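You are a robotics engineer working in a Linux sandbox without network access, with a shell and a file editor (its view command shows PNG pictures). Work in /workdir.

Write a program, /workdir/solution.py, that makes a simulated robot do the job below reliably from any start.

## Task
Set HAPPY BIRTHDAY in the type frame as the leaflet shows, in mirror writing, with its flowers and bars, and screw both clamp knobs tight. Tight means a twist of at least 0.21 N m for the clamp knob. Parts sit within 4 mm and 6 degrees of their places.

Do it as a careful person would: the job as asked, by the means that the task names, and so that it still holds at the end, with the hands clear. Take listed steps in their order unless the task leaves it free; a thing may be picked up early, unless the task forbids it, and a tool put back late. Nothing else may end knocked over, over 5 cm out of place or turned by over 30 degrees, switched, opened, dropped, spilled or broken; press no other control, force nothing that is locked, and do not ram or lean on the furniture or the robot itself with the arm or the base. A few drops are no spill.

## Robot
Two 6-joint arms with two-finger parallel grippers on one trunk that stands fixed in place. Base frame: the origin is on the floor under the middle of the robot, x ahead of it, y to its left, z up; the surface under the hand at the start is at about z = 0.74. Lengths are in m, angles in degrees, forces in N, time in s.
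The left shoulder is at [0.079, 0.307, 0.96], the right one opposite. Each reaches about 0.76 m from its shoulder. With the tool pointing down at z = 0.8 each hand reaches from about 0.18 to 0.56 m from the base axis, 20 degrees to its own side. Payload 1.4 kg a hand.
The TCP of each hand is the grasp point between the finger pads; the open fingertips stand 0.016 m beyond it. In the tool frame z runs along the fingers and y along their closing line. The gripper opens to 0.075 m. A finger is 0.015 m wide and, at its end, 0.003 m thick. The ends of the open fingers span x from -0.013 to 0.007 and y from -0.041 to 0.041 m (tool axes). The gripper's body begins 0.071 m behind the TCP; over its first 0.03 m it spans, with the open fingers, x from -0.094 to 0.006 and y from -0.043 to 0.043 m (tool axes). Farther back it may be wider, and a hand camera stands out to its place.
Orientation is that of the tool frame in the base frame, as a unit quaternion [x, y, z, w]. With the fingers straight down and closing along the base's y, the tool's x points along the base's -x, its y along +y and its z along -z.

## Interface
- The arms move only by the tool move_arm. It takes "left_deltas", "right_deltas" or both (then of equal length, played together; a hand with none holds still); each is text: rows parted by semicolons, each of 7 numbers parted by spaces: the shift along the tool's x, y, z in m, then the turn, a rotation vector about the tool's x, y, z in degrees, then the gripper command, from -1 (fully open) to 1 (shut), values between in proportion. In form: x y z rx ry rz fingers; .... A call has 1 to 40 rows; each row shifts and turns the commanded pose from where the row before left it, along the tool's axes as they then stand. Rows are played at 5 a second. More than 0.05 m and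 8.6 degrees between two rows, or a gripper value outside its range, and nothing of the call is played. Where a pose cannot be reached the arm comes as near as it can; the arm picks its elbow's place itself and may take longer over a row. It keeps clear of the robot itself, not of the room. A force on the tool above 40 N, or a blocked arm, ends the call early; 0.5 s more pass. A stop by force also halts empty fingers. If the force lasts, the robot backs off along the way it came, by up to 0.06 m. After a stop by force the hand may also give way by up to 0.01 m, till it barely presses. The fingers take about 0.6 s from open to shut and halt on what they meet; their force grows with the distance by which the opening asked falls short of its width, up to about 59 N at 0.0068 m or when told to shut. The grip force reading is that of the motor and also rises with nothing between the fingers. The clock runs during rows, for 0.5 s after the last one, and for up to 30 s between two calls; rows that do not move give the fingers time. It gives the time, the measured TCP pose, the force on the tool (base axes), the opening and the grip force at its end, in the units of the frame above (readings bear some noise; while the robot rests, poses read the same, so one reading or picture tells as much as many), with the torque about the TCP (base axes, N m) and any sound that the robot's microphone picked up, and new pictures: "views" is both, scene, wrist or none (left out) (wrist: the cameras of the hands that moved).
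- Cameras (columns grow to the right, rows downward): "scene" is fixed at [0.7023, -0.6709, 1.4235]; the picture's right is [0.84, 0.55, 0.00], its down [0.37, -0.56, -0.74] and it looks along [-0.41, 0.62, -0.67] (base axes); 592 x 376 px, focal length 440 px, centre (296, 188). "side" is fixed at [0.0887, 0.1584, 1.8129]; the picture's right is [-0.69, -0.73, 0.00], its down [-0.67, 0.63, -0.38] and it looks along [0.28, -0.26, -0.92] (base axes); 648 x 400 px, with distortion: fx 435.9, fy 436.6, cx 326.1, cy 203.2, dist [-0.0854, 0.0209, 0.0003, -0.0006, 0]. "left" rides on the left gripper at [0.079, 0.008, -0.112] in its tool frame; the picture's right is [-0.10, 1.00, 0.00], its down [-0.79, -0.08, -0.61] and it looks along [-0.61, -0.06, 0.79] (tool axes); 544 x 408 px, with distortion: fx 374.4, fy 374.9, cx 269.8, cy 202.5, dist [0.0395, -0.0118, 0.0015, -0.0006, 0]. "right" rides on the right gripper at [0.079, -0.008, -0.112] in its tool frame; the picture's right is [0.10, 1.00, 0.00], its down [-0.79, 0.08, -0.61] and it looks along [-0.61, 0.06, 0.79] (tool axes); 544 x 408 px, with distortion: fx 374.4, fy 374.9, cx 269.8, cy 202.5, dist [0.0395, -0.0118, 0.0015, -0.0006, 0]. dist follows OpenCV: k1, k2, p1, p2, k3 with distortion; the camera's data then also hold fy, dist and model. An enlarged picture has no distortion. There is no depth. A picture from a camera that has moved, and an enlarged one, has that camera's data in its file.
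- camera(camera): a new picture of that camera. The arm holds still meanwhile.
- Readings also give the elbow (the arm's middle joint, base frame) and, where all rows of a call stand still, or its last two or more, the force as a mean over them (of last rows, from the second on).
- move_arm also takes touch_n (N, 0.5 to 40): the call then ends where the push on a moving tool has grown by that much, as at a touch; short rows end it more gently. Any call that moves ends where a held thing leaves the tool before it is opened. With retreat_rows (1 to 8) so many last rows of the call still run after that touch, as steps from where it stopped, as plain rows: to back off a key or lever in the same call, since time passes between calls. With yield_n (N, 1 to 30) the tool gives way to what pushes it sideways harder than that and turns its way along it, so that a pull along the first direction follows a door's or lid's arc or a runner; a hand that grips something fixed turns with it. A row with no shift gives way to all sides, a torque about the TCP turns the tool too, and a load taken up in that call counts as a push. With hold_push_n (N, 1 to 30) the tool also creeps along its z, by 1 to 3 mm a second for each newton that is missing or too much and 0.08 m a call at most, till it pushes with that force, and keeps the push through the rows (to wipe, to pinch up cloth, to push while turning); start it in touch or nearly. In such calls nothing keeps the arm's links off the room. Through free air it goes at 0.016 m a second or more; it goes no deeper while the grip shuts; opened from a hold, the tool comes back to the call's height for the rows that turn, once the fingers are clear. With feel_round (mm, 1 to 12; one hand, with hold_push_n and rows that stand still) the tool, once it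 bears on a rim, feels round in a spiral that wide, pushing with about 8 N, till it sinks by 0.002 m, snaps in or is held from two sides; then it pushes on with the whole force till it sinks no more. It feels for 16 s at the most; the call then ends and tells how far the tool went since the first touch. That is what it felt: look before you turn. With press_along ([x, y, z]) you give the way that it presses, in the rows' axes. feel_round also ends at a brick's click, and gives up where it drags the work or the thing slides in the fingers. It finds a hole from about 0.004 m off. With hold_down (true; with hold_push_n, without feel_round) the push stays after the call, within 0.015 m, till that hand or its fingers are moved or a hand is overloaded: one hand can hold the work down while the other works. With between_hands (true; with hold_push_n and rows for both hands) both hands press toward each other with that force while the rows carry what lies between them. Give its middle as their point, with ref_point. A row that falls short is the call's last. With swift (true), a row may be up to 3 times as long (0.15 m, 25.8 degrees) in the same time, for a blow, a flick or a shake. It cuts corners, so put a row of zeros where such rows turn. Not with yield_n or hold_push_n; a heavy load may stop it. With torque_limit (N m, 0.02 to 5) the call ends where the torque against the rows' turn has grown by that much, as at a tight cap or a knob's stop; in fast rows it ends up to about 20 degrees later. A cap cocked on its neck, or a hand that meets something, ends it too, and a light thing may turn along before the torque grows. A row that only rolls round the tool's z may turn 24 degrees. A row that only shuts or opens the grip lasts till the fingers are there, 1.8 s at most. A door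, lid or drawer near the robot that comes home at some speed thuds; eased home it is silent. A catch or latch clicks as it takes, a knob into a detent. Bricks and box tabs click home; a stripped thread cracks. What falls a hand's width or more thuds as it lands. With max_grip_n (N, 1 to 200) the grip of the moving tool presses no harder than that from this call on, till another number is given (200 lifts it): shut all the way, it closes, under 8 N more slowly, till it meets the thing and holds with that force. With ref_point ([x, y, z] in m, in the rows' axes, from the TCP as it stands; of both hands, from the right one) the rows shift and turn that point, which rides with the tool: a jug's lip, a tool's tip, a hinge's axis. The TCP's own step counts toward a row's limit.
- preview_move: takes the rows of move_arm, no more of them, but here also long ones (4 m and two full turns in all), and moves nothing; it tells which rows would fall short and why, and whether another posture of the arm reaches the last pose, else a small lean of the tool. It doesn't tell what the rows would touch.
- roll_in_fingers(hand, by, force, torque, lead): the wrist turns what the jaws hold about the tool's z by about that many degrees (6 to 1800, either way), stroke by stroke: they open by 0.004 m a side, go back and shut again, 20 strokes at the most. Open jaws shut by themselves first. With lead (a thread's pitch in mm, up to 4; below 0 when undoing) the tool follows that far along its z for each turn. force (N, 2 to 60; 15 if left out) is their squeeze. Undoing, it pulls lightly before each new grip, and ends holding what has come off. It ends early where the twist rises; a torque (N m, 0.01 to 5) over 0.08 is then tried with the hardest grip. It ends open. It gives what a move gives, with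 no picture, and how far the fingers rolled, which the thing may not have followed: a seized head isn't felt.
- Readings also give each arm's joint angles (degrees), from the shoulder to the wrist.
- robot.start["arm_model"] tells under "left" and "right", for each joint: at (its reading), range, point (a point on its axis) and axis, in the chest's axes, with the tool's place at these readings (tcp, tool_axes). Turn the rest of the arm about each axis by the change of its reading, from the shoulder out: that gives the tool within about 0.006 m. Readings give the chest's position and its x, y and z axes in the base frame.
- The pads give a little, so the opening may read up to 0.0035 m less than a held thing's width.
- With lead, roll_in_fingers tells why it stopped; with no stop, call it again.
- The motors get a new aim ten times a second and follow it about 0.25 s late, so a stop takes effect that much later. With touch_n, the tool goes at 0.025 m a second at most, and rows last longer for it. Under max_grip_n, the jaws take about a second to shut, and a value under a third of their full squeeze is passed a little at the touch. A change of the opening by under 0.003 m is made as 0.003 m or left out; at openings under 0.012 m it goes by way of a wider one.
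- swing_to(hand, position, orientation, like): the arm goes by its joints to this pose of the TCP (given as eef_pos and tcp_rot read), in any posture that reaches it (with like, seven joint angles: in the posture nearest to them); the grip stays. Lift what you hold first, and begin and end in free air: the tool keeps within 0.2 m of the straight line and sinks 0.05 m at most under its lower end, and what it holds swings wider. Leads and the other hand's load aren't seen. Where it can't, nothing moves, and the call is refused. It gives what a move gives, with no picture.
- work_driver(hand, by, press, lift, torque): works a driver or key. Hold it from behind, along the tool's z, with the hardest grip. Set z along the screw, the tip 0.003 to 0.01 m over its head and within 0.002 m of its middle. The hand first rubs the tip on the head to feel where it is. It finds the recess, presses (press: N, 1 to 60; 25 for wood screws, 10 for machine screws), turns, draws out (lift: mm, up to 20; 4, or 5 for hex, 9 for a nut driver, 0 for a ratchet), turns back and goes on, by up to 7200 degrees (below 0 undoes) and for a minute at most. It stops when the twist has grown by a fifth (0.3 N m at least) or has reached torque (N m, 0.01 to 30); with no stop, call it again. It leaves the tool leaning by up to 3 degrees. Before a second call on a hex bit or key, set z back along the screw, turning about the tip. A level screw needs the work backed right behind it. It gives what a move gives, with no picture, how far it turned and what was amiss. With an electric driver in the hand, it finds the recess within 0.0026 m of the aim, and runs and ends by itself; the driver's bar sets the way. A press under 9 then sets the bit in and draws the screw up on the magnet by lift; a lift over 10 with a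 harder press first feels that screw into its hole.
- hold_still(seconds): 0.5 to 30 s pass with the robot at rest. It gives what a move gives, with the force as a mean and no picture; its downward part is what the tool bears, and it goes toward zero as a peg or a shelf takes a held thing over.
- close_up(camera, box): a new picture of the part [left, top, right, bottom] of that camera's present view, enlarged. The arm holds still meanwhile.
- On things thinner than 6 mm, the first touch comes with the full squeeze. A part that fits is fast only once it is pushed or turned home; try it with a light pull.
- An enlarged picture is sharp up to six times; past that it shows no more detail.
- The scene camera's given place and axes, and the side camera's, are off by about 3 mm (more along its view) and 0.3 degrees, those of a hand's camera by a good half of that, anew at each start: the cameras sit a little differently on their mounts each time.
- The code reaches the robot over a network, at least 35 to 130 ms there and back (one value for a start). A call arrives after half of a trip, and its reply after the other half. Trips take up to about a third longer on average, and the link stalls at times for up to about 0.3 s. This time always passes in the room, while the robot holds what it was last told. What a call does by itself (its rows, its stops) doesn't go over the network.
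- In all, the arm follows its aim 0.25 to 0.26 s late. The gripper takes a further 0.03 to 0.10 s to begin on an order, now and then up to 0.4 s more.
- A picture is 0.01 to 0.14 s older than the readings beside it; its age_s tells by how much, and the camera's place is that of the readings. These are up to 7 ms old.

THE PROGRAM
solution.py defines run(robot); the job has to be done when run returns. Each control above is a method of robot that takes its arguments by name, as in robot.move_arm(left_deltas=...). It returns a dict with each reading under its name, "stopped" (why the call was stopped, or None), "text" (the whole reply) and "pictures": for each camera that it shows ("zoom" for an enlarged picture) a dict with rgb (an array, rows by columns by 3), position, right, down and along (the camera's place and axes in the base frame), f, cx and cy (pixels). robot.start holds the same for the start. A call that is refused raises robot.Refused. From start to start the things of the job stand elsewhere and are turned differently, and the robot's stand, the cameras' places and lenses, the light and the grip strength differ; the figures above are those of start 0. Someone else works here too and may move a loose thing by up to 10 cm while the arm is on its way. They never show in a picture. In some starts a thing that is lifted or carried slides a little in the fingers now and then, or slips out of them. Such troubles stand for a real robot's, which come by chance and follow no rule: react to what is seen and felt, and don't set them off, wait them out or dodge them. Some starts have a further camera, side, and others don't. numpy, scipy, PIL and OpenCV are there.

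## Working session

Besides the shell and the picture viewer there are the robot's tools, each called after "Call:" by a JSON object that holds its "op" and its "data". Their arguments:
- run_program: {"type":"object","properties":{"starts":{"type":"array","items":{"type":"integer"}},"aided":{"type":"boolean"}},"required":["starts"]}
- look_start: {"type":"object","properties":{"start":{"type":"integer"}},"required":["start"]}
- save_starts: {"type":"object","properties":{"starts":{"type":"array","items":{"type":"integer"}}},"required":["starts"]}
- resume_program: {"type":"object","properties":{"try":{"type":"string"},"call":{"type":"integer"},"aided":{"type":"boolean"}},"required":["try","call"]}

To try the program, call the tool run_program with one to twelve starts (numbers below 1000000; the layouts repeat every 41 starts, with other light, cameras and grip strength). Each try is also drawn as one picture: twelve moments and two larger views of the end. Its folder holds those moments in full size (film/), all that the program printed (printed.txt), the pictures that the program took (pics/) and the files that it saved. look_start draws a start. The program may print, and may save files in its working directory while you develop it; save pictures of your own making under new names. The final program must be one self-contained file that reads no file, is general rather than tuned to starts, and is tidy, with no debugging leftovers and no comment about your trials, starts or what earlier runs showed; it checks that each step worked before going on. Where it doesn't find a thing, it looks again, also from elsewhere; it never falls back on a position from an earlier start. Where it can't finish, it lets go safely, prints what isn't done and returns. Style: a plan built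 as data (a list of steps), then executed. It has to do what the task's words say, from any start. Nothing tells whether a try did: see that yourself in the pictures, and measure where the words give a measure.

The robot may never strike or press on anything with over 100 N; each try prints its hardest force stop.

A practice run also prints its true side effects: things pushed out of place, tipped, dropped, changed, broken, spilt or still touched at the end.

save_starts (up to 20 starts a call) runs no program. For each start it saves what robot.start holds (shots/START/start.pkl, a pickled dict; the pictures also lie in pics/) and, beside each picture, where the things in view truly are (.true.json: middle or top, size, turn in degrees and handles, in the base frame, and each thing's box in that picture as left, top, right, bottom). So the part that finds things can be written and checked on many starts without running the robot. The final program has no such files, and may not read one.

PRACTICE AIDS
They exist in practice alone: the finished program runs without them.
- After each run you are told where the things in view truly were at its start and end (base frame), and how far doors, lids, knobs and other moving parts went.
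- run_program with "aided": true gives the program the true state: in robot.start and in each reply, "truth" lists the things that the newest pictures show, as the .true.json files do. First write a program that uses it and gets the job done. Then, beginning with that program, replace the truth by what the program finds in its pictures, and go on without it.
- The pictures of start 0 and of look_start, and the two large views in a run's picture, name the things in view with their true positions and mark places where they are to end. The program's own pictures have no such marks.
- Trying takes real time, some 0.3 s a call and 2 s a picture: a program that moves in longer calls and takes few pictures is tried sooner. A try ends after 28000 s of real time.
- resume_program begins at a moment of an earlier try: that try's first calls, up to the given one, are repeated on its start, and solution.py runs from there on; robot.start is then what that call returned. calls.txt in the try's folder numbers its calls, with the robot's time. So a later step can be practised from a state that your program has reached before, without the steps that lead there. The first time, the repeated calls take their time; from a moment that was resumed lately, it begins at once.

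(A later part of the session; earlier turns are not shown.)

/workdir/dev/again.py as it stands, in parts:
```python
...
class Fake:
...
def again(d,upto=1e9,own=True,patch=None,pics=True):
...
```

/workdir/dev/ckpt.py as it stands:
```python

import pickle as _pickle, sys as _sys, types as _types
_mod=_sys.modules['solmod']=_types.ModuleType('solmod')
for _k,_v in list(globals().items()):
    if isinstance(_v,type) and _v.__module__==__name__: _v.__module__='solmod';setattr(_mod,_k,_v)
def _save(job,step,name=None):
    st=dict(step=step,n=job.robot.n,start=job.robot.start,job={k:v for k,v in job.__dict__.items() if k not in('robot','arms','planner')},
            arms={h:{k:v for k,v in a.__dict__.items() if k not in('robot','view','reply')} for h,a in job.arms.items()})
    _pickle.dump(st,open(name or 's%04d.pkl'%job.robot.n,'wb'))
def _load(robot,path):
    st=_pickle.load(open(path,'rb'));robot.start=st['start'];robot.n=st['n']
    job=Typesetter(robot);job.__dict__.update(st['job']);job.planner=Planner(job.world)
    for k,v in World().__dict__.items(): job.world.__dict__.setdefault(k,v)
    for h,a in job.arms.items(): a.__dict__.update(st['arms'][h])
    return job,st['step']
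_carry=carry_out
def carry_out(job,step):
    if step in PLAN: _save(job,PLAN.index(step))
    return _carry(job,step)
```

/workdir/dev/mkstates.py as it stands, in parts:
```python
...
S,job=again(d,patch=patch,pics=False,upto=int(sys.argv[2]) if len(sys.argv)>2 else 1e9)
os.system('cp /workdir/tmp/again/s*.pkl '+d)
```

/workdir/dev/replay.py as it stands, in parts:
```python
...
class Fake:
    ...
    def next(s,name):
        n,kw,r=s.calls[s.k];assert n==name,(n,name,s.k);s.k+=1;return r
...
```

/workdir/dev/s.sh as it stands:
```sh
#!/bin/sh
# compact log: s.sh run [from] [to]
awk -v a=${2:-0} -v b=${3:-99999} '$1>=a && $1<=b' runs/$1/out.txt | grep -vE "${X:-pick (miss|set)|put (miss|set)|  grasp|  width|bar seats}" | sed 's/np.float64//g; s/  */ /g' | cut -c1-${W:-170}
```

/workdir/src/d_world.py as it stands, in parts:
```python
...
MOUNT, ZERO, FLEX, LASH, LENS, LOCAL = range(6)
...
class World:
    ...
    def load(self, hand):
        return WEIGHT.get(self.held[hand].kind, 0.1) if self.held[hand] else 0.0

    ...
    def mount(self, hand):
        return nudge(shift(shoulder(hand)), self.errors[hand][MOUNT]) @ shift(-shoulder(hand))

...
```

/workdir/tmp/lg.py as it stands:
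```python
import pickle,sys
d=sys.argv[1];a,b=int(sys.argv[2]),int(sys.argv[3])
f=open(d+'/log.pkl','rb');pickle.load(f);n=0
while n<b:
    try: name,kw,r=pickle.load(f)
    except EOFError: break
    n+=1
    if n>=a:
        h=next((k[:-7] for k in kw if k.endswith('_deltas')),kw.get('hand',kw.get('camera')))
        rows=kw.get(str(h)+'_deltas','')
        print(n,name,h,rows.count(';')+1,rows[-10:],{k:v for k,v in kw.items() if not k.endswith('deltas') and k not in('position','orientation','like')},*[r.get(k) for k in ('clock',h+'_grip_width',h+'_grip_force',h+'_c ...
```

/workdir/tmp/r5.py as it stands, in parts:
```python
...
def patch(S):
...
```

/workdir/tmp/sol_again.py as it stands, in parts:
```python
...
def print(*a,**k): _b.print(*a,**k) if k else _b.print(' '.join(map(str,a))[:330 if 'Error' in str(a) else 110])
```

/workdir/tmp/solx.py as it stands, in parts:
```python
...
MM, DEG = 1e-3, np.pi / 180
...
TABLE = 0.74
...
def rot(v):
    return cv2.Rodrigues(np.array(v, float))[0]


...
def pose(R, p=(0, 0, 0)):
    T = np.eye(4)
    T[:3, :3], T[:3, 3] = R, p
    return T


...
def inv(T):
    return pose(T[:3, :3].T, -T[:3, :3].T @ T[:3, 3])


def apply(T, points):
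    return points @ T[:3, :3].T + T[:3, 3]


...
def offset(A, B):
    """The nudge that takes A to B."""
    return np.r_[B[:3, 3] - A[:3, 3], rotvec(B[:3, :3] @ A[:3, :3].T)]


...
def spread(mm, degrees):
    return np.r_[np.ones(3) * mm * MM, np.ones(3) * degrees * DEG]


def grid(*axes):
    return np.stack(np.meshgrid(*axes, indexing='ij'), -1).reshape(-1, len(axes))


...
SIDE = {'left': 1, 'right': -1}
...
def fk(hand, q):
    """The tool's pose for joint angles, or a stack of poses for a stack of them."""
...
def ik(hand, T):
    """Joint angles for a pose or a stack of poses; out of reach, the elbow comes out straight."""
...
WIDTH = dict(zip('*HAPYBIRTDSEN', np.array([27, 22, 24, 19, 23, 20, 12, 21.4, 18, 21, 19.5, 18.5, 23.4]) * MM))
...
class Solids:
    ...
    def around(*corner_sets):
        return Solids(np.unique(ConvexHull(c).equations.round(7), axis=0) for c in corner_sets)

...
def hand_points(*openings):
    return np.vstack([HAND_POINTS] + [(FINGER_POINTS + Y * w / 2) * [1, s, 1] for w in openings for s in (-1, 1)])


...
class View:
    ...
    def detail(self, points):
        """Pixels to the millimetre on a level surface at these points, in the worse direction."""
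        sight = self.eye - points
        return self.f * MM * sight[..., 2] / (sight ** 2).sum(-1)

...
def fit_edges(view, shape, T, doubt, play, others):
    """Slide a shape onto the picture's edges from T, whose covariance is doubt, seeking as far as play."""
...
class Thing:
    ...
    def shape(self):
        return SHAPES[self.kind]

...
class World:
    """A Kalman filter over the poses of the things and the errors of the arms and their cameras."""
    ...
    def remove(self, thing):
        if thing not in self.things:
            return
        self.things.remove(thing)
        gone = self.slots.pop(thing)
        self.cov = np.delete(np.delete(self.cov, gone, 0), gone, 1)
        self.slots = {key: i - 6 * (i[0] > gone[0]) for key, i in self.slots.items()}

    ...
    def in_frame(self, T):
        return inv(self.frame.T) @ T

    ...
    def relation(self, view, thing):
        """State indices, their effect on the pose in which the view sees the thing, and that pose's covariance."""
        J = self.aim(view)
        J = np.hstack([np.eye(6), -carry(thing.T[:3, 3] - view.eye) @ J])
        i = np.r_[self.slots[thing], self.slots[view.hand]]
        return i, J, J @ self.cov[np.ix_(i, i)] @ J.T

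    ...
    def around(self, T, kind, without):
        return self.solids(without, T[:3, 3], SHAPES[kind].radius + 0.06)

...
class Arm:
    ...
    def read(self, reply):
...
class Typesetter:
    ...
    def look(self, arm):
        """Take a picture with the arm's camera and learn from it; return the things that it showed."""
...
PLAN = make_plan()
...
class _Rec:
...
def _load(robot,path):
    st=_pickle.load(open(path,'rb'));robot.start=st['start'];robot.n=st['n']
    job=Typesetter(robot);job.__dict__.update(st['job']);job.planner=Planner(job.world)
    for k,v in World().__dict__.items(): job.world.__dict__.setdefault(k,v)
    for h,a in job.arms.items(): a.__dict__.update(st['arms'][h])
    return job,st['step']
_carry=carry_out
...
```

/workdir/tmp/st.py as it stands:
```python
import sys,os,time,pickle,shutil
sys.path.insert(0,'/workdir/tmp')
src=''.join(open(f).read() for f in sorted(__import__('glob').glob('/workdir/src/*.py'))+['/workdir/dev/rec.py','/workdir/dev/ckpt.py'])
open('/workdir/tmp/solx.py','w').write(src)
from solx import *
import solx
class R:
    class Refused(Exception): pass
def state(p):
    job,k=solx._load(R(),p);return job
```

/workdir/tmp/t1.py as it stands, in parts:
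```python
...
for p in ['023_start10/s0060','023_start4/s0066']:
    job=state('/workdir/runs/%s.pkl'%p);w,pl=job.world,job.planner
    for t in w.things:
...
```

```bash
cd /workdir; X="zzz" W=190 sh dev/s.sh 030_start12 245 306; ls runs/030_start12/o02[5-9]* runs/030_start12/o030*; cat dev/mont.py
```

```text
 245 395 lies True [ 0.1 0.6 0. -0. -0. -0.2]
 245 395 == set * of *HAPPY*
 245 395 move * right cost 1.6 direct [ 0.305 -0.292] [ 7.134 -0. 25.256] [-0.5 0. -0.866] 0.0479
 252 409 pick miss True [-1.4 -0.4 -1.6 -0.1 0.3 -0.3]
 253 411 pick set [-0.5 0.4 -0.6 0.1 0. -0.2]
 254 413 width 0.029 0.0299 52.2
 256 415 grasp [(array([ 0.7, -0.1, 0.1, 0. , -0. , -0. ]), 0.79), (array([ 0.9, -0.1, -0.3, 0. , 0.1, -0.1]), 0.79)]
 258 420 grasp [(array([ 0.7, -0.1, 0. , 0. , 0.1, -0. ]), 0.88), (array([ 1.1, -0.2, -0.6, 0. , 0.4, -0.1]), 0.88)]
 260 422 grasp [(array([ 0.6, -0.1, -0.1, 0. , 0.1, -0.1]), 0.85), (array([ 1. , -0.1, -0.8, 0.1, 0.2, -0.1]), 0.88)]
 260 422 put miss [-0.5 -1.1 -0.7 -0.3 0.1 -0.1]
 260 422 put set [-0.5 -1.1 -0.7 -0.3 0.1 -0.1]
 262 424 grasp [(array([ 0.4, 0. , -0. , 0. , 0.1, -0. ]), 0.73), (array([ 0.9, -0.1, -0.8, 0.1, 0.2, -0.1]), 0.73)]
 262 424 put miss [-0.1 0.1 -1.6 -0.1 0.2 0.1]
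 264 427 put set [ 0.9 1.4 -0.9 0.2 -0.1 0.1]
 265 430 put down [-1.8 4.4 3.6 0.5 -0.5 0.2]
 270 436 lies False [-0. 0. 0. 0. -0. 0.]
 272 440 inspected 0.0028329731675123034 [ 0.2 1.1 0. -0. -0. -0. ]
 272 440 == lay spacing bar 2
 272 440 bar seats [(2.4614597308980355), (3.0064), (6.0064), (9.0064), (12.0064), (15.0064)]
 272 440 move bar left cost 8.4 direct [0.577 0.209] [-1. 0. 23.] [ 0. 0. -1.] 0.036000000000000004
 277 455 TROUBLE lay spacing bar 2 the bar is not where it was
 279 457 bar seats [(2.4603341177676405), (3.0064), (6.0064), (9.0064), (12.0064), (15.0064)]
 280 457 scan {'bar': 1} 25
 282 463 move bar left cost 7.3 direct [0.577 0.209] [-1. 0. 23.] [ 0. 0. -1.] 0.036000000000000004
 286 470 pick miss False [-2.9 0.8 -5.7 -0. 0.4 0.1]
 290 476 pick set [ 1.4 0.6 0.9 1. -0. 0.2]
 291 477 width 0.0169 0.018000000000000002 51.9
 293 479 grasp [(array([ 0. , -0.2, 0.1, -0. , 0.2, -0.5]), 0.87), (array([ 0.2, -0.3, 1.4, -0. , 1.7, -0.4]), 0.87)]
 296 487 grasp [(array([ 0. , -0.2, 0. , -0. , 0.4, -0.4]), 0.77), (array([ 0.3, -0.3, 0.9, -0. , 1.9, -0.3]), 0.81)]
 298 490 grasp [(array([ 0. , -0.3, 0.1, -0. , 0.3, -0.4]), 0.83), (array([ 0.3, -0.4, 1.3, -0. , 2.1, -0.2]), 0.84)]
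 298 490 put miss [ 0.7 -0.6 1.1 -0. -0.3 -0.3]
 298 490 put set [ 0.7 -0.6 1.1 -0. -0.3 -0.3]
 300 492 grasp [(array([ 0. , -0.2, -0. , -0. , 0.3, -0.3]), 0.8), (array([ 0.2, -0.3, 0.4, -0. , 1.7, -0.1]), 0.86)]
 300 492 put miss [ 4.3 -4.1 9.9 -0.9 -1.1 -0.3]
 304 498 put set [ 4.4 -1.6 8.8 0.2 -1.2 0.3]
 304 498 TROUBLE lay spacing bar 2 the bar does not get to its place
runs/030_start12/o0250.jpg
runs/030_start12/o0252.jpg
runs/030_start12/o0256.jpg
runs/030_start12/o0258.jpg
runs/030_start12/o0260.jpg
runs/030_start12/o0262.jpg
runs/030_start12/o0270.jpg
runs/030_start12/o0272.jpg
runs/030_start12/o0277.jpg
runs/030_start12/o0282.jpg
runs/030_start12/o0284.jpg
runs/030_start12/o0286.jpg
runs/030_start12/o0293.jpg
runs/030_start12/o0296.jpg
runs/030_start12/o0298.jpg
runs/030_start12/o0300.jpg
import os
import sys, cv2, numpy as np, os
def mont(files,out,cols=3,scale=1):
    ims=[cv2.imread(f) if isinstance(f,str) else f[:,:,::-1].copy() for f in files]
    for f,im in zip(files,ims):
        if isinstance(f,str): cv2.putText(im,os.path.basename(f)[:-4],(5,15),0,.5,(0,255,255),1)
    H=max(i.shape[0] for i in ims);W=max(i.shape[1] for i in ims)
    ims=[cv2.copyMakeBorder(i,0,H-i.shape[0],0,W-i.shape[1],0) for i in ims]
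    cols=min(cols,len(ims))
    while len(ims)%cols: ims.append(np.zeros_like(ims[0]))
    m=np.vstack([np.hstack(ims[j:j+cols]) for j in range(0,len(ims),cols)])
    if scale!=1: m=cv2.resize(m,None,fx=scale,fy=scale,interpolation=cv2.INTER_AREA if scale<1 else cv2.INTER_CUBIC)
    cv2.imwrite(out,m)
if __name__=='__main__':
    mont([f for f in sys.argv[3:] if os.path.exists(f)],'/workdir/tmp/a.png',int(sys.argv[1]),float(sys.argv[2]))
```

```bash
cd /workdir; R=runs/030_start12; python3 dev/mont.py 2 0.7 $R/o0262.jpg $R/o0270.jpg $R/o0272.jpg $R/o0300.jpg
```

```text
(no output)
```

View /workdir/tmp/a.png

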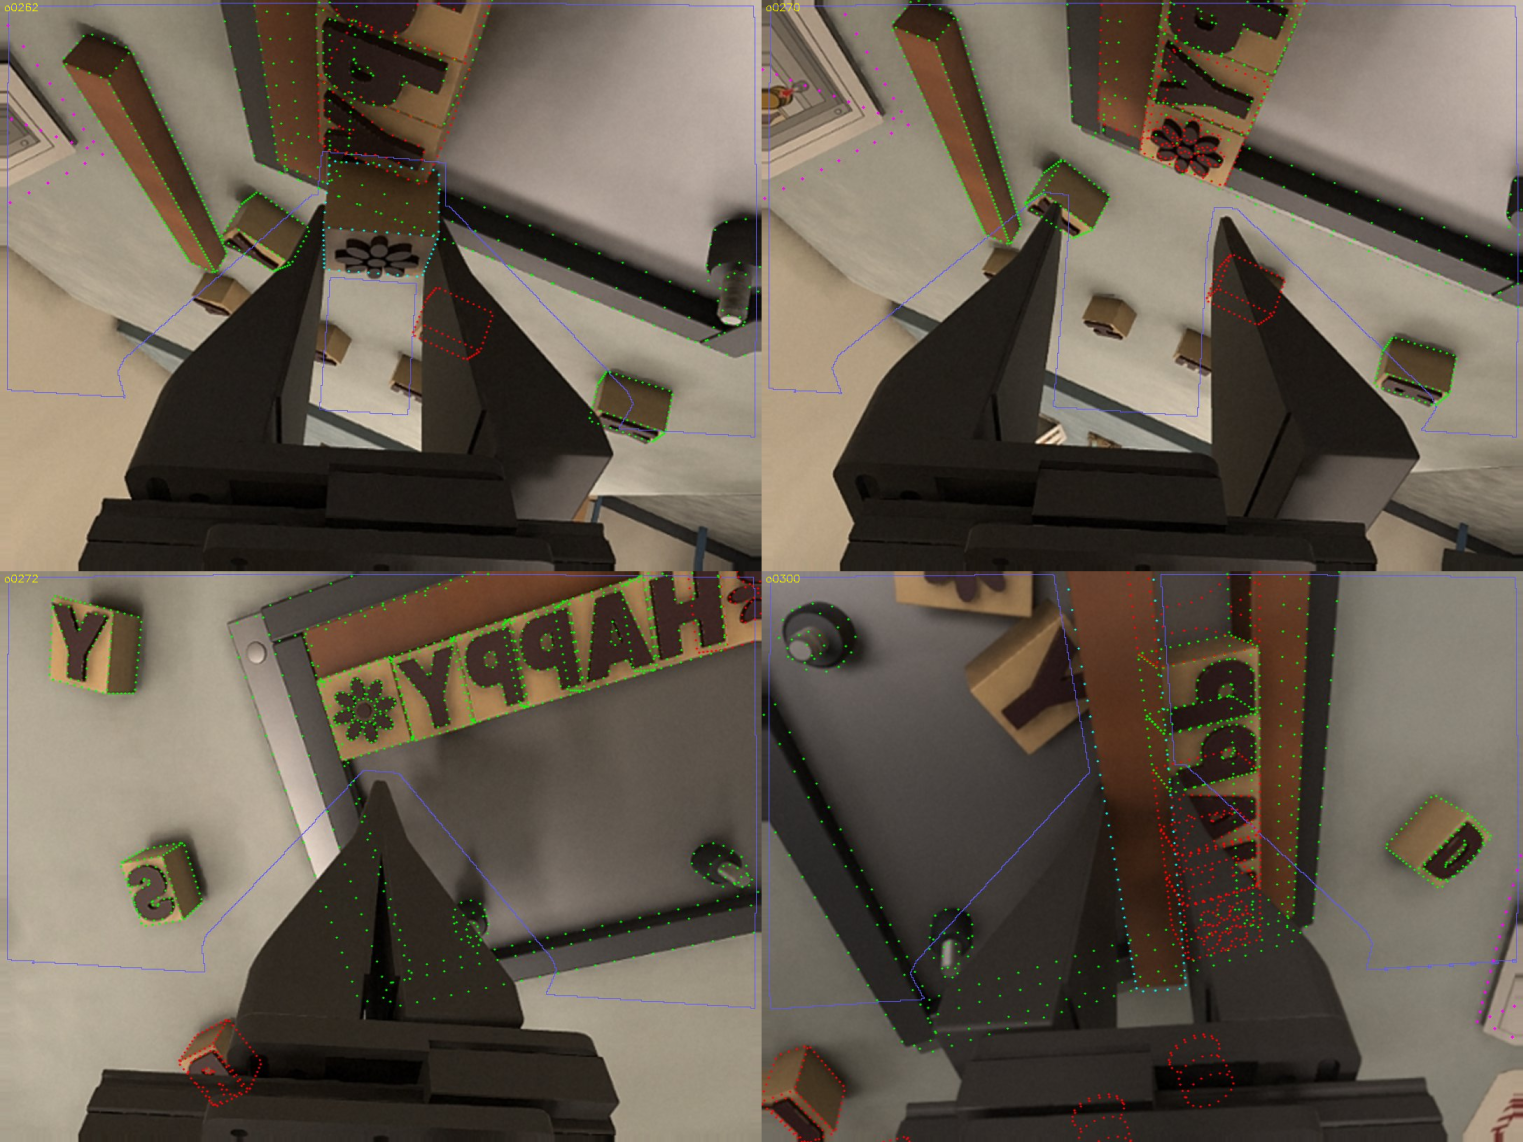

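```bash
cd /workdir; R=runs/030_start12; python3 dev/mont.py 3 0.47 $R/o0277.jpg $R/o0282.jpg $R/o0284.jpg $R/o0286.jpg $R/o0293.jpg $R/o0296.jpg; python3 tmp/lg.py $R 273 296 | cut -c1-190
```

```text
273 swing_to right 1  {'hand': 'right'} 442.5 0.0 40.4 [0.1, 0.0, 0.5] [0.0, 0.01, 0.01] None
274 move_arm right 2  1.0000000 {} 443.5 0.0 40.3 [-0.4, 0.4, 0.0] [0.04, 0.0, -0.03] None
275 move_arm right 32  1.0000000 {} 450.5 0.0 39.9 [3.5, -1.1, 1.7] [-0.02, 0.0, 0.03] None
276 move_arm left 19  0.0400000 {} 455.0 0.0361 0.0 [1.8, -0.2, 1.3] [0.01, 0.04, -0.06] None
277 camera left 1  {'camera': 'left'} None None None None None None
278 swing_to left 1  {'hand': 'left'} 456.1 0.0361 0.1 [2.1, -0.3, 0.0] [-0.02, 0.0, -0.01] None
279 move_arm left 2  0.0400000 {} 457.1 0.0361 0.2 [2.7, 0.3, -0.5] [-0.01, 0.02, -0.01] None
280 camera scene 1  {'camera': 'scene'} None None None None None None
281 move_arm left 18  1.0000000 {} 462.7 0.0 39.9 [4.2, -1.2, -0.8] [0.03, 0.03, 0.02] None
282 camera left 1  {'camera': 'left'} None None None None None None
283 move_arm left 18  0.0400000 {} 467.4 0.0361 0.1 [0.3, 0.0, 1.3] [-0.05, -0.04, -0.01] None
284 camera left 1  {'camera': 'left'} None None None None None None
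285 move_arm left 9  0.0400000 {} 470.0 0.0361 0.1 [-5.2, 0.1, 0.7] [0.02, 0.0, -0.01] None
286 camera left 1  {'camera': 'left'} None None None None None None
287 move_arm left 4  0.0400000 {} 471.7 0.0361 0.0 [-1.4, 0.1, -1.5] [0.04, -0.04, 0.01] None
288 move_arm left 4  0.0400000 {} 473.1 0.0361 0.1 [0.6, -0.5, -0.9] [0.02, 0.0, 0.01] None
289 move_arm left 3  0.0400000 {} 474.3 0.0361 0.0 [3.3, 0.5, 1.0] [-0.01, -0.05, 0.02] None
290 move_arm left 3  0.0400000 {} 475.6 0.0361 0.0 [-1.2, 0.8, -0.1] [-0.06, -0.02, -0.06] None
291 move_arm left 1  1.0000000 {'max_grip_n': 200} 476.6 0.0169 51.9 [-2.2, 1.3, 0.5] [-0.02, -0.03, -0.04] None
292 move_arm left 8  1.0000000 {} 478.8 0.0169 51.8 [0.7, 0.5, -0.6] [0.01, -0.02, -0.03] None
293 camera left 1  {'camera': 'left'} None None None None None None
294 move_arm left 5  1.0000000 {} 480.6 0.0169 52.1 [1.1, -0.4, 0.2] [-0.04, -0.03, -0.01] None
295 move_arm left 30  1.0000000 {} 487.3 0.0169 51.8 [4.5, -4.7, -0.6] [0.01, 0.08, 0.02] None
296 camera left 1  {'camera': 'left'} None None None None None None
```

View /workdir/tmp/a.png

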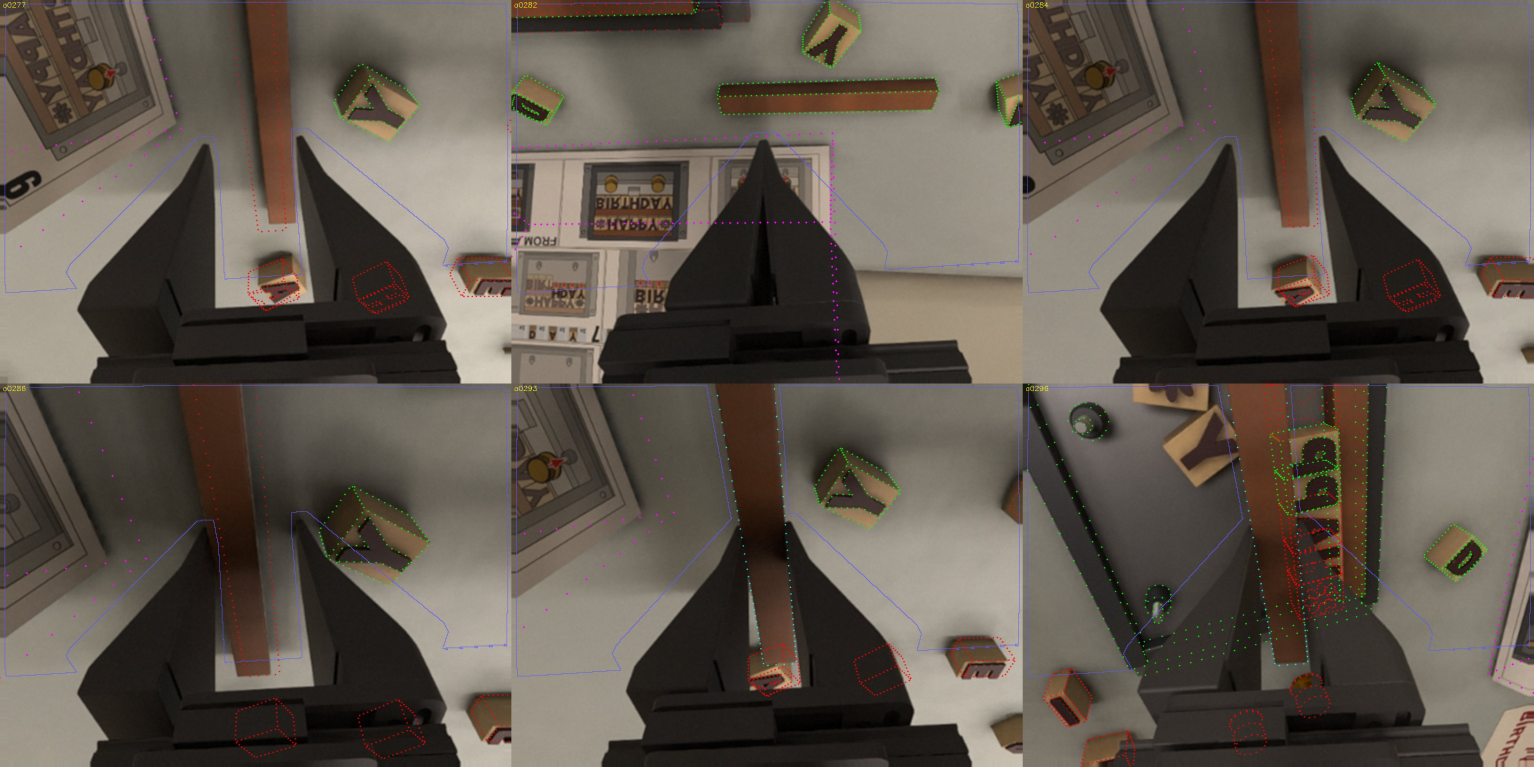

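```bash
cd /workdir; R=runs/030_start12; ls $R/pics | grep scene; ls $R/film; cat > tmp/p1.py <<'EOF'
import sys,pickle
sys.path.insert(0,'/workdir/tmp')
from st import *
d=sys.argv[1];calls=[int(a) for a in sys.argv[3:]]
job=state(d+'/s%04d.pkl'%int(sys.argv[2]));w=job.world
f=open(d+'/log.pkl','rb');prev=pickle.load(f);n=0
while n<max(calls):
    name,kw,r=pickle.load(f);n+=1
    if n in calls:
        h=next(k[:-7] for k in kw if k.endswith('_deltas'))
        rows=np.array([[float(v) for v in row.split()] for row in kw[h+'_deltas'].split(';')])
        T=pose(Rotation.from_quat(r[h+'_tcp_rot']).as_matrix(),r[h+'_eef_pos'])
        out=[]
        for row in rows[::-1]:
            q=ik(h,T);Tt=w.mount(h)@fk(h,q+w.errors[h][ZERO])
            bar=apply(Tt,grid([-.081,.081],[-.009,.009],[.023]))
            out.append((Tt[:3,3].round(3),(q/DEG).round(0),Tt[:3,2].round(2),'hand %.0f'%((apply(Tt,hand_points(0))[:,2].min()-TABLE)/MM),'bar %.0f'%((bar[:,2].min()-TABLE)/MM)))
            T=T@inv(pose(rot(row[3:6]*DEG),row[:3]))
        print('call',n,h)
        for o in out[::-2]: print(*o)
EOF
python3 tmp/p1.py $R 272 275 294 295
```

```text
000_scene.json
000_scene.png
013_scene.json
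013_scene.png
320_scene.json
320_scene.png
00_0s.png
01_23s.png
02_66s.png
03_95s.png
04_137s.png
05_173s.png
06_244s.png
07_304s.png
08_424s.png
09_514s.png
10_670s.png
11_738s.png
call 275 right
[0.436 0.112 0.835] [  58.   59.   56.   54.  108. -100.] [ 0.36  0.01 -0.93] hand 78 bar 45
[0.461 0.073 0.844] [ 54.  56.  59.  54. 107. -96.] [ 0.35 -0.01 -0.94] hand 87 bar 56
[0.49  0.005 0.855] [ 46.  52.  63.  54. 106. -88.] [ 0.32 -0.05 -0.94] hand 98 bar 70
[ 0.504 -0.067  0.865] [ 38.  47.  68.  56. 105. -81.] [ 0.28 -0.1  -0.96] hand 108 bar 83
[ 0.509 -0.135  0.876] [ 31.  43.  73.  56. 104. -74.] [ 0.24 -0.12 -0.96] hand 119 bar 98
[ 0.502 -0.199  0.886] [ 23.  38.  78.  57. 103. -66.] [ 0.21 -0.14 -0.97] hand 130 bar 112
[ 0.486 -0.259  0.897] [ 16.  34.  82.  58. 102. -59.] [ 0.17 -0.14 -0.98] hand 141 bar 126
[ 0.461 -0.311  0.908] [  8.  29.  86.  59. 100. -51.] [ 0.13 -0.14 -0.98] hand 151 bar 139
[ 0.43  -0.356  0.918] [  1.  24.  91.  61.  99. -44.] [ 0.1  -0.14 -0.99] hand 162 bar 152
[ 0.394 -0.392  0.929] [ -7.  20.  94.  62.  98. -37.] [ 0.07 -0.12 -0.99] hand 173 bar 165
[ 0.355 -0.42   0.939] [-15.  15.  98.  65.  97. -29.] [ 0.04 -0.11 -0.99] hand 183 bar 174
[ 0.315 -0.438  0.95 ] [-22.  10. 101.  67.  96. -22.] [ 0.03 -0.08 -1.  ] hand 194 bar 184
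[ 0.276 -0.449  0.961] [-30.   5. 104.  70.  95. -14.] [ 0.01 -0.06 -1.  ] hand 204 bar 195
[ 0.24  -0.452  0.971] [-37.   0. 107.  73.  93.  -7.] [ 0.01 -0.03 -1.  ] hand 215 bar 206
[ 0.213 -0.45   0.98 ] [-43.  -3. 109.  76.  92.  -1.] [ 0.01 -0.   -1.  ] hand 224 bar 216
[ 0.209 -0.449  0.981] [-44.  -4. 109.  76.  92.   0.] [ 0.01 -0.   -1.  ] hand 225 bar 217
call 294 left
[0.577 0.209 0.796] [ 6. 74. 31. 80. 92. 95.] [-0.01  0.02 -1.  ] hand 40 bar 32
[0.576 0.209 0.803] [ 6. 74. 29. 83. 92. 95.] [-0.01  0.02 -1.  ] hand 47 bar 38
[0.576 0.209 0.805] [ 6. 74. 28. 83. 92. 95.] [-0.01  0.02 -1.  ] hand 49 bar 40
call 295 left
[0.575 0.213 0.803] [ 6. 73. 31. 82. 93. 96.] [-0.01  0.03 -1.  ] hand 46 bar 37
[0.568 0.197 0.806] [ 8. 71. 33. 80. 94. 89.] [ 0.    0.04 -1.  ] hand 50 bar 40
[0.553 0.176 0.808] [11. 69. 36. 78. 94. 77.] [ 0.02  0.05 -1.  ] hand 52 bar 40
[0.539 0.157 0.81 ] [14. 67. 40. 76. 95. 65.] [ 0.04  0.07 -1.  ] hand 54 bar 41
[0.524 0.142 0.812] [17. 65. 43. 74. 96. 54.] [ 0.06  0.08 -1.  ] hand 56 bar 41
[0.51  0.129 0.814] [20. 63. 47. 72. 97. 42.] [ 0.08  0.08 -0.99] hand 57 bar 42
[0.497 0.117 0.816] [23. 61. 51. 70. 98. 30.] [ 0.1   0.09 -0.99] hand 59 bar 43
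[0.485 0.107 0.817] [26. 59. 54. 67. 99. 19.] [ 0.13  0.09 -0.99] hand 60 bar 44
[0.475 0.098 0.817] [ 29.  57.  59.  64. 100.   7.] [ 0.15  0.1  -0.98] hand 61 bar 45
[0.466 0.088 0.817] [ 31.  55.  63.  61. 101.  -5.] [ 0.18  0.1  -0.98] hand 60 bar 45
[0.458 0.079 0.816] [ 35.  53.  67.  58. 102. -16.] [ 0.2   0.09 -0.98] hand 59 bar 46
[0.45  0.068 0.814] [ 38.  51.  72.  55. 103. -28.] [ 0.23  0.09 -0.97] hand 57 bar 47
[0.443 0.056 0.817] [ 41.  49.  76.  52. 104. -40.] [ 0.25  0.08 -0.96] hand 61 bar 50
[0.437 0.046 0.821] [ 43.  47.  79.  50. 104. -49.] [ 0.27  0.07 -0.96] hand 65 bar 51
[0.436 0.044 0.822] [ 43.  46.  79.  50. 104. -50.] [ 0.27  0.07 -0.96] hand 65 bar 51
```

```bash
cd /workdir; R=runs/030_start12; python3 -c "
import cv2
a=cv2.imread('$R/pics/320_scene.png');cv2.imwrite('tmp/a.png',cv2.resize(a[110:260,250:450],None,fx=3,fy=3,interpolation=cv2.INTER_CUBIC))"; python3 tmp/p1.py $R 272 281 283 | cut -c1-100 | awk '{print $1,$2,$3,$4,$(NF-3),$(NF-2)}' | paste - - -
```

```text
call 281 left  call 281 left call	[0.581 0.209 0.809] [ hand 53	[0.576 0.2 0.819] [ hand 63
[0.566 0.19 0.83 ] hand 74	[0.554 0.183 0.842] [ hand 86	[0.541 0.179 0.854] [10. hand 97
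[0.529 0.176 0.865] [11. hand 108	[0.516 0.176 0.875] [12. hand 118	[0.507 0.176 0.884] [13. hand 126
[0.505 0.176 0.885] [14. hand 127	call 283 left  call 283 left call	[0.512 0.177 0.894] [13. hand 137
[0.519 0.18 0.885] [12. hand 128	[0.531 0.18 0.874] [11. hand 116	[0.543 0.182 0.862] [10. hand 105
[0.556 0.186 0.849] [ hand 92	[0.568 0.192 0.836] [ hand 80	[0.578 0.201 0.824] [ hand 67
[0.586 0.21 0.813] [ hand 57	[0.587 0.211 0.812] [ hand 56	
```

View /workdir/tmp/a.png

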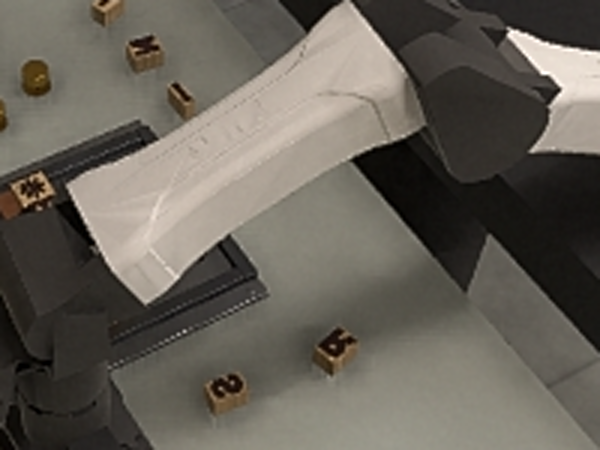

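```bash
cd /workdir; R=runs/030_start12; cat > tmp/p2.py <<'EOF'
import sys,pickle
sys.path.insert(0,'/workdir/tmp')
from st import *
d=sys.argv[1];calls=[int(a) for a in sys.argv[4:]];h=sys.argv[3]
job=state(d+'/s%04d.pkl'%int(sys.argv[2]));w=job.world;a=job.arms[h]
f=open(d+'/log.pkl','rb');prev=pickle.load(f);n=0
while n<max(calls):
    name,kw,r=pickle.load(f);n+=1
    if n in calls and h+'_eef_pos' in r:
        a.read(r);T=a.tool
        print(n,T[:3,3].round(4),T[:3,2].round(3),(a.q/DEG).round(1),'bar %.0f'%((apply(T,grid([-.081,.081],[-.009,.009],[.023]))[:,2].min()-TABLE)/MM), r[h+'_eef_pos'])
print(w.cruise,(w.errors[h]/DEG).round(2))
EOF
python3 tmp/p2.py $R 272 left 285 290 291 292 294 295
```

```text
285 [0.574 0.211 0.757] [-0.007 -0.002 -1.   ] [ 5.4 72.7 41.1 70.7 91.1 95.1] bar -7 [0.5592, 0.2118, 0.7543]
290 [0.578 0.21  0.763] [ 0.002  0.016 -1.   ] [ 5.8 73.6 37.4 73.1 92.3 95.6] bar -1 [0.5639, 0.2118, 0.7609]
291 [0.579 0.21  0.763] [ 0.002  0.016 -1.   ] [ 5.8 73.8 37.1 73.3 92.3 95.6] bar -1 [0.5642, 0.2119, 0.7609]
292 [0.576 0.21  0.8  ] [-0.013  0.017 -1.   ] [ 5.7 73.2 29.8 82.  92.3 95.6] bar 36 [0.562, 0.2123, 0.7985]
294 [0.575 0.21  0.801] [-0.02   0.018 -1.   ] [ 5.7 74.  28.  83.4 92.3 95.6] bar 36 [0.5609, 0.2125, 0.7988]
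295 [0.435 0.046 0.818] [ 0.265  0.077 -0.961] [ 43.3  46.3  79.2  49.9 104.5 -50.5] bar 47 [0.4281, 0.0553, 0.8208]
0.785080063366103 [[-0.24  0.04  0.03  0.12 -1.26  0.05]
 [-0.16  0.83 -0.27 -3.94 -1.56  1.01]
 [ 0.    0.04  0.01  0.36  0.44  0.01]
 [ 0.17  0.04  0.03  0.03  0.08  0.05]
 [-0.07 -0.02 -0.03  0.01  0.17  0.01]
 [-0.   -0.    0.    0.   -0.    0.  ]]
```

```bash
cd /workdir; R=runs/030_start11; ls $R/o08[45]*; python3 dev/mont.py 2 0.7 $(ls $R/o08[45]* | tail -6 | head -4)
```

```text
runs/030_start11/o0846.jpg
runs/030_start11/o0848.jpg
runs/030_start11/o0850.jpg
runs/030_start11/o0852.jpg
runs/030_start11/o0856.jpg
runs/030_start11/o0858.jpg
```

View /workdir/tmp/a.png

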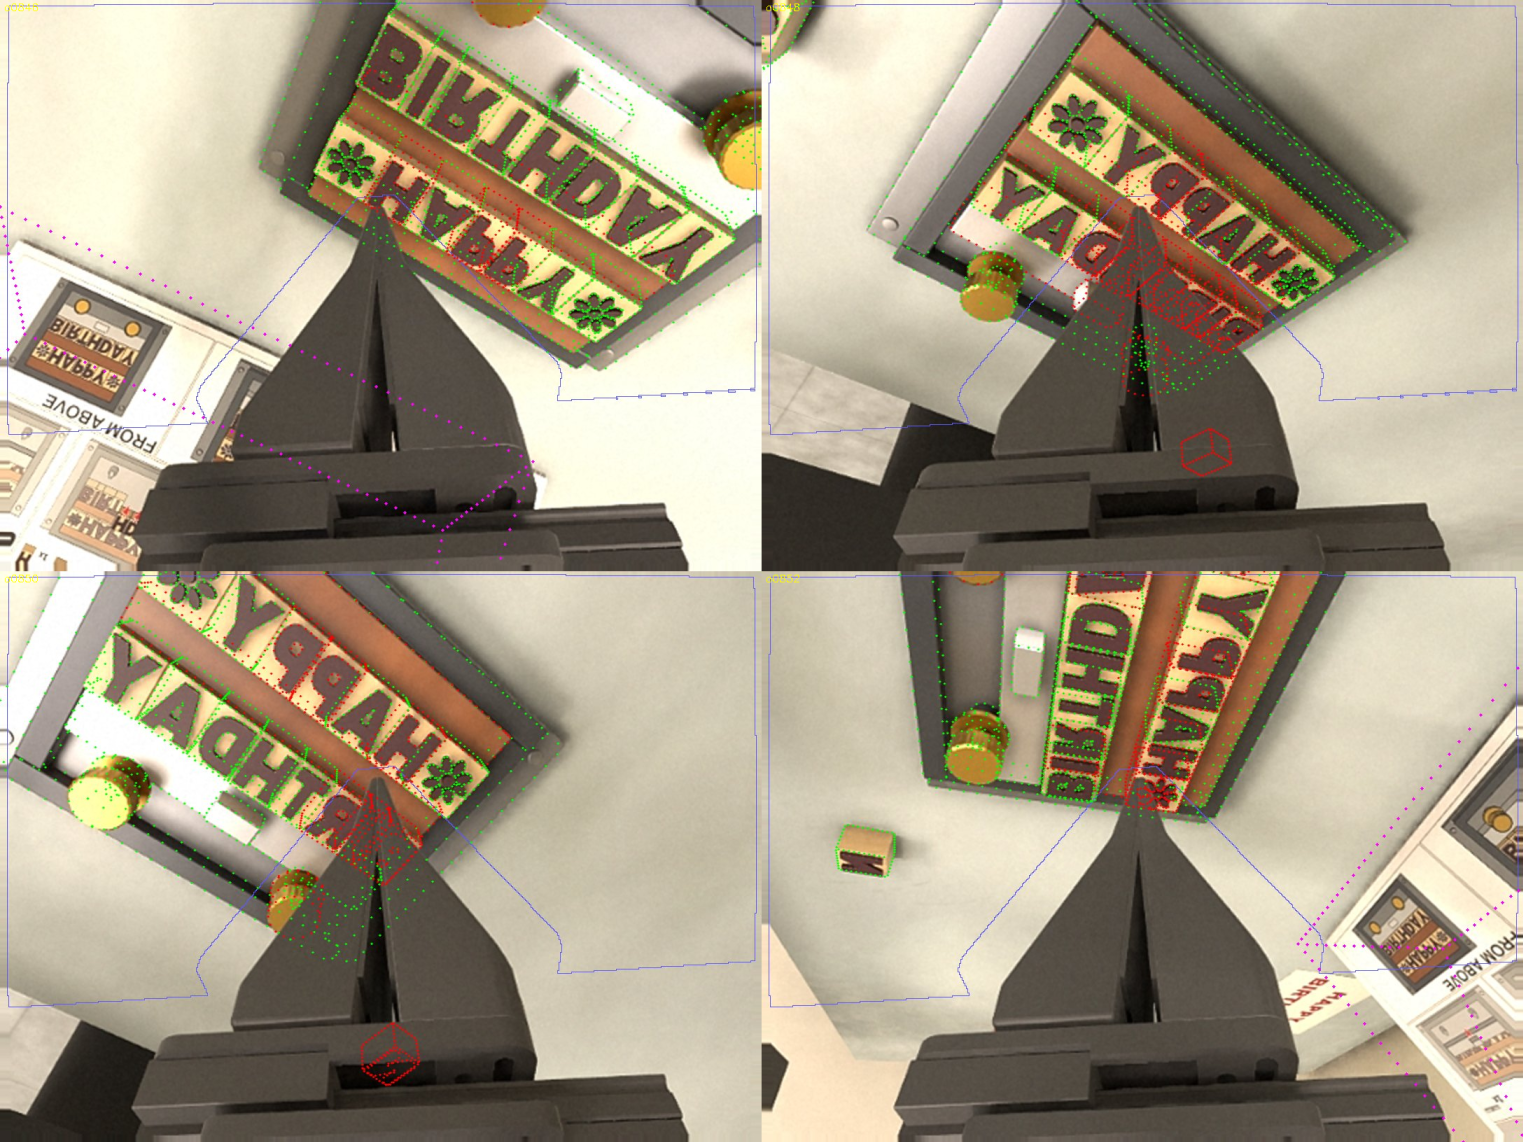

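```bash
cd /workdir; cat > tmp/rp.py <<'EOF'
import sys,os,pickle,glob
sys.path.insert(0,'/workdir/tmp');sys.path.insert(0,'/workdir/dev')
from st import *
import solx,again
def rp(run,ck,upto,patch=None,pics=False):
    """replay from checkpoint ck to call upto with the present sources"""
    d='/workdir/runs/'+run;fake=again.Fake(d,upto)
    def skip(r):
        for name in r.get('pictures',{}): fake.files.remove(next(f for f in fake.files if f.endswith('_'+name+'.png')))
    for _ in range(ck):
        n,k,r=pickle.load(fake.f);skip(r)
    fake.k=ck
    os.makedirs('/workdir/tmp/again',exist_ok=True);os.chdir('/workdir/tmp/again')
    rec=solx._Rec(fake);job,k=solx._load(rec,d+'/s%04d.pkl'%ck)
    if not pics: solx.Typesetter.look=solx._look
    if patch: patch(job)
    try:
        for step in PLAN[k:]:
            if solx._carry(job,step): break
    except again.End as e: print('replay:',e)
    os.chdir('/workdir');return job
EOF
ls runs/030_start11/s*.pkl | tail -3; cat > tmp/p3.py <<'EOF'
from rp import *
tr=World.track
def track(self,view,thing,most):
    if thing.placed and thing.kind in WIDTH and view.detail(thing.middle)>.4:
        S=self.relation(view,thing)[2];play=2.5*np.sqrt(S.diagonal()[:3].max()+S[5,5]*thing.shape.radius**2)
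        fit=fit_edges(view,thing.shape,thing.T,2*S+np.diag(spread(.4,.3*MM/thing.shape.radius/DEG)**2),play,self.around(thing.T,thing.kind,[thing]))
        T=thing.T;ok=tr(self,view,thing,most)
        if fit and most<.02: print(thing.kind,ok,'play %.1f shown %.2f share %.2f tell %.2f n %d'%(play/MM,fit.shown,fit.share,fit.telling,fit.count),(offset(T,fit.T)/spread(1,1)).round(1),(self.in_frame(T)[:3,3]/MM).round(1))
        return ok
    return tr(self,view,thing,most)
World.track=track
job=rp('030_start11',int(sys.argv[1]),int(sys.argv[2]))
EOF
python3 tmp/p3.py $(ls runs/030_start11/s*.pkl | tail -2 | head -1 | sed 's/.*s0//;s/.pkl//') 850 | grep -E "^[HPAY*]"
```

```text
runs/030_start11/s0763.pkl
runs/030_start11/s0842.pkl
runs/030_start11/s0920.pkl
```

```bash
cd /workdir; python3 tmp/p3.py 842 850 2>&1 | tail -32 | cut -c1-150
```

```text
replay: call 846 differs: camera swing_to
```

```bash
cd /workdir; cat >> tmp/rp.py <<'EOF'
def feed(run,ck,upto,before=None,after=None):
    """only feed the logged readings and pictures to the filter"""
    d='/workdir/runs/'+run;fake=again.Fake(d,upto)
    for _ in range(ck):
        n,k,r=pickle.load(fake.f)
        for name in r.get('pictures',{}): fake.files.remove(next(f for f in fake.files if f.endswith('_'+name+'.png')))
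    os.makedirs('/workdir/tmp/again',exist_ok=True);os.chdir('/workdir/tmp/again')
    job,k=solx._load(R(),d+'/s%04d.pkl'%ck)
    if before: before(job)
    for n in range(ck+1,upto+1):
        name,kw,r=pickle.load(fake.f);r=fake.fat(r) if 'refused' not in r else r;job.robot.n=n
        if name=='camera' and kw['camera'] in SIDE:
            job.robot.camera=lambda camera:r;print('call',n);seen=job.look(job.arms[kw['camera']])
            if after: after(job,n,job.arms[kw['camera']],seen)
        elif name!='camera' and 'refused' not in r:
            job.arms[next((k[:-7] for k in kw if k.endswith('_deltas')),kw.get('hand'))].read(r)
    os.chdir('/workdir');return job
EOF
sed -i 's/job=rp(.*/job=feed("030_start11",842,850,lambda job:[job.world.loosen(t,1,.7*MM\/t.shape.radius\/DEG) for t in job.parts.values() if t.place is not None])/' tmp/p3.py; python3 tmp/p3.py 2>&1 | grep -E "^[HPAY*c]|Err" | cut -c1-150
```

```text
call 846
H True play 3.1 shown 0.39 share 0.50 tell 0.94 n 36 [-0.1  0.1 -0.  -0.  -0.   0.1] [-6.7  0.8  5.8]
A True play 3.1 shown 0.44 share 0.50 tell 0.88 n 37 [-0.2  0.1  0.  -0.   0.  -0. ] [-6.6 44.7  5.9]
* True play 3.2 shown 0.76 share 0.74 tell 0.74 n 81 [-0.3  0.2  0.1 -0.  -0.  -0. ] [ 41.3 -68.1   6. ]
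H False play 7.7 shown 0.24 share 1.00 tell 0.85 n 23 [-0.3  0.1 -0.  -0.  -0.  -0.2] [ 41.4 -43.5   6.1]
A True play 3.6 shown 0.39 share 0.83 tell 0.83 n 31 [-0.1  0.1 -0.  -0.  -0.  -0. ] [ 41.2 -20.4   6. ]
P False play 8.1 shown 0.33 share 0.71 tell 0.76 n 24 [-0.3 -0.  -0.  -0.   0.  -0.9] [41.4  1.   6. ]
Y True play 3.2 shown 0.53 share 0.77 tell 0.97 n 49 [-0.2  0.3  0.1  0.1 -0.1 -0.3] [-6.5 68.8  5.8]
P False play 7.6 shown 0.33 share 0.82 tell 0.92 n 28 [-0.4  0.1 -0.   0.   0.   0.3] [41.4 20.   6.1]
Y True play 3.1 shown 0.41 share 0.50 tell 0.97 n 35 [-0.2  0.1 -0.  -0.   0.  -0.1] [41.3 41.1  5.9]
* True play 3.1 shown 0.68 share 0.70 tell 0.70 n 76 [-0.1  0.2  0.1  0.2 -0.1 -0.1] [41.4 66.4  6. ]
call 848
* True play 1.6 shown 0.70 share 0.47 tell 0.74 n 68 [ 0.5 -0.1  0.   0.1  0.2  0.2] [41.3 66.6  6. ]
Y True play 1.7 shown 0.41 share 0.46 tell 0.97 n 35 [ 0.3 -0.  -0.   0.   0.1  0. ] [41.2 41.1  5.9]
P False play 7.7 shown 0.26 share 0.74 tell 0.74 n 21 [ 0.2  0.1 -0.   0.   0.   0.1] [41.4 20.   6.1]
P False play 8.1 shown 0.29 share 0.96 tell 0.96 n 29 [ 0.2  0.   0.  -0.   0.  -0.9] [41.4  1.1  6. ]
Y True play 1.4 shown 0.55 share 1.00 tell 1.00 n 48 [-0.1 -0.4  0.1  0.1  0.   0.5] [-6.5 69.   5.8]
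A True play 1.5 shown 0.45 share 0.89 tell 0.89 n 45 [-0.  -0.1  0.   0.   0.1  0.1] [-6.6 44.8  5.9]
A True play 2.0 shown 0.35 share 0.68 tell 0.68 n 28 [ 0.2 -0.  -0.   0.   0.   0. ] [ 41.3 -20.4   6. ]
H False play 7.7 shown 0.39 share 0.50 tell 0.88 n 34 [ 0.2  0.2 -0.   0.  -0.   0.2] [ 41.4 -43.5   6.1]
* True play 1.4 shown 0.67 share 0.65 tell 0.65 n 77 [ 0.2 -0.   0.1 -0.   0.2  0.2] [ 41.3 -68.1   6. ]
call 850
P False play 7.7 shown 0.49 share 0.74 tell 0.88 n 29 [ 0.4  0.1  0.1 -0.   0.   0.3] [41.4 20.   6.1]
Y True play 1.4 shown 0.47 share 0.76 tell 0.97 n 29 [ 0.2  0.1  0.1 -0.1  0.1  0. ] [41.4 41.1  5.9]
P False play 8.1 shown 0.46 share 0.86 tell 1.00 n 31 [ 0.5 -0.1  0.1  0.  -0.  -1.2] [41.4  1.1  6. ]
A True play 1.7 shown 0.47 share 0.80 tell 0.94 n 32 [ 0.3 -0.  -0.   0.   0.1 -0. ] [ 41.4 -20.4   6. ]
* False play 1.2 shown 0.39 share 0.58 tell 0.71 n 30 [ 0.1 -0.1  0.1  0.1  0.  -0.1] [41.6 66.6  6. ]
H False play 7.7 shown 0.30 share 0.90 tell 0.93 n 26 [0.3 0.1 0.  0.  0.  0.2] [ 41.4 -43.5   6.1]
A True play 1.3 shown 0.52 share 0.85 tell 0.85 n 43 [ 0.1 -0.1 -0.1  0.  -0.   0. ] [-6.5 44.7  5.9]
H True play 1.4 shown 0.46 share 1.00 tell 1.00 n 44 [ 0.  -0.2  0.1  0.1  0.1  0.1] [-6.5  0.7  5.8]
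Y True play 1.2 shown 0.65 share 0.97 tell 0.97 n 56 [ 0.1  0.2  0.1  0.  -0.1  0. ] [-6.5 68.8  5.8]
* True play 1.3 shown 0.65 share 0.69 tell 0.69 n 67 [ 0.3  0.2  0.  -0.2  0.2  0. ] [ 41.5 -68.1   6. ]
```

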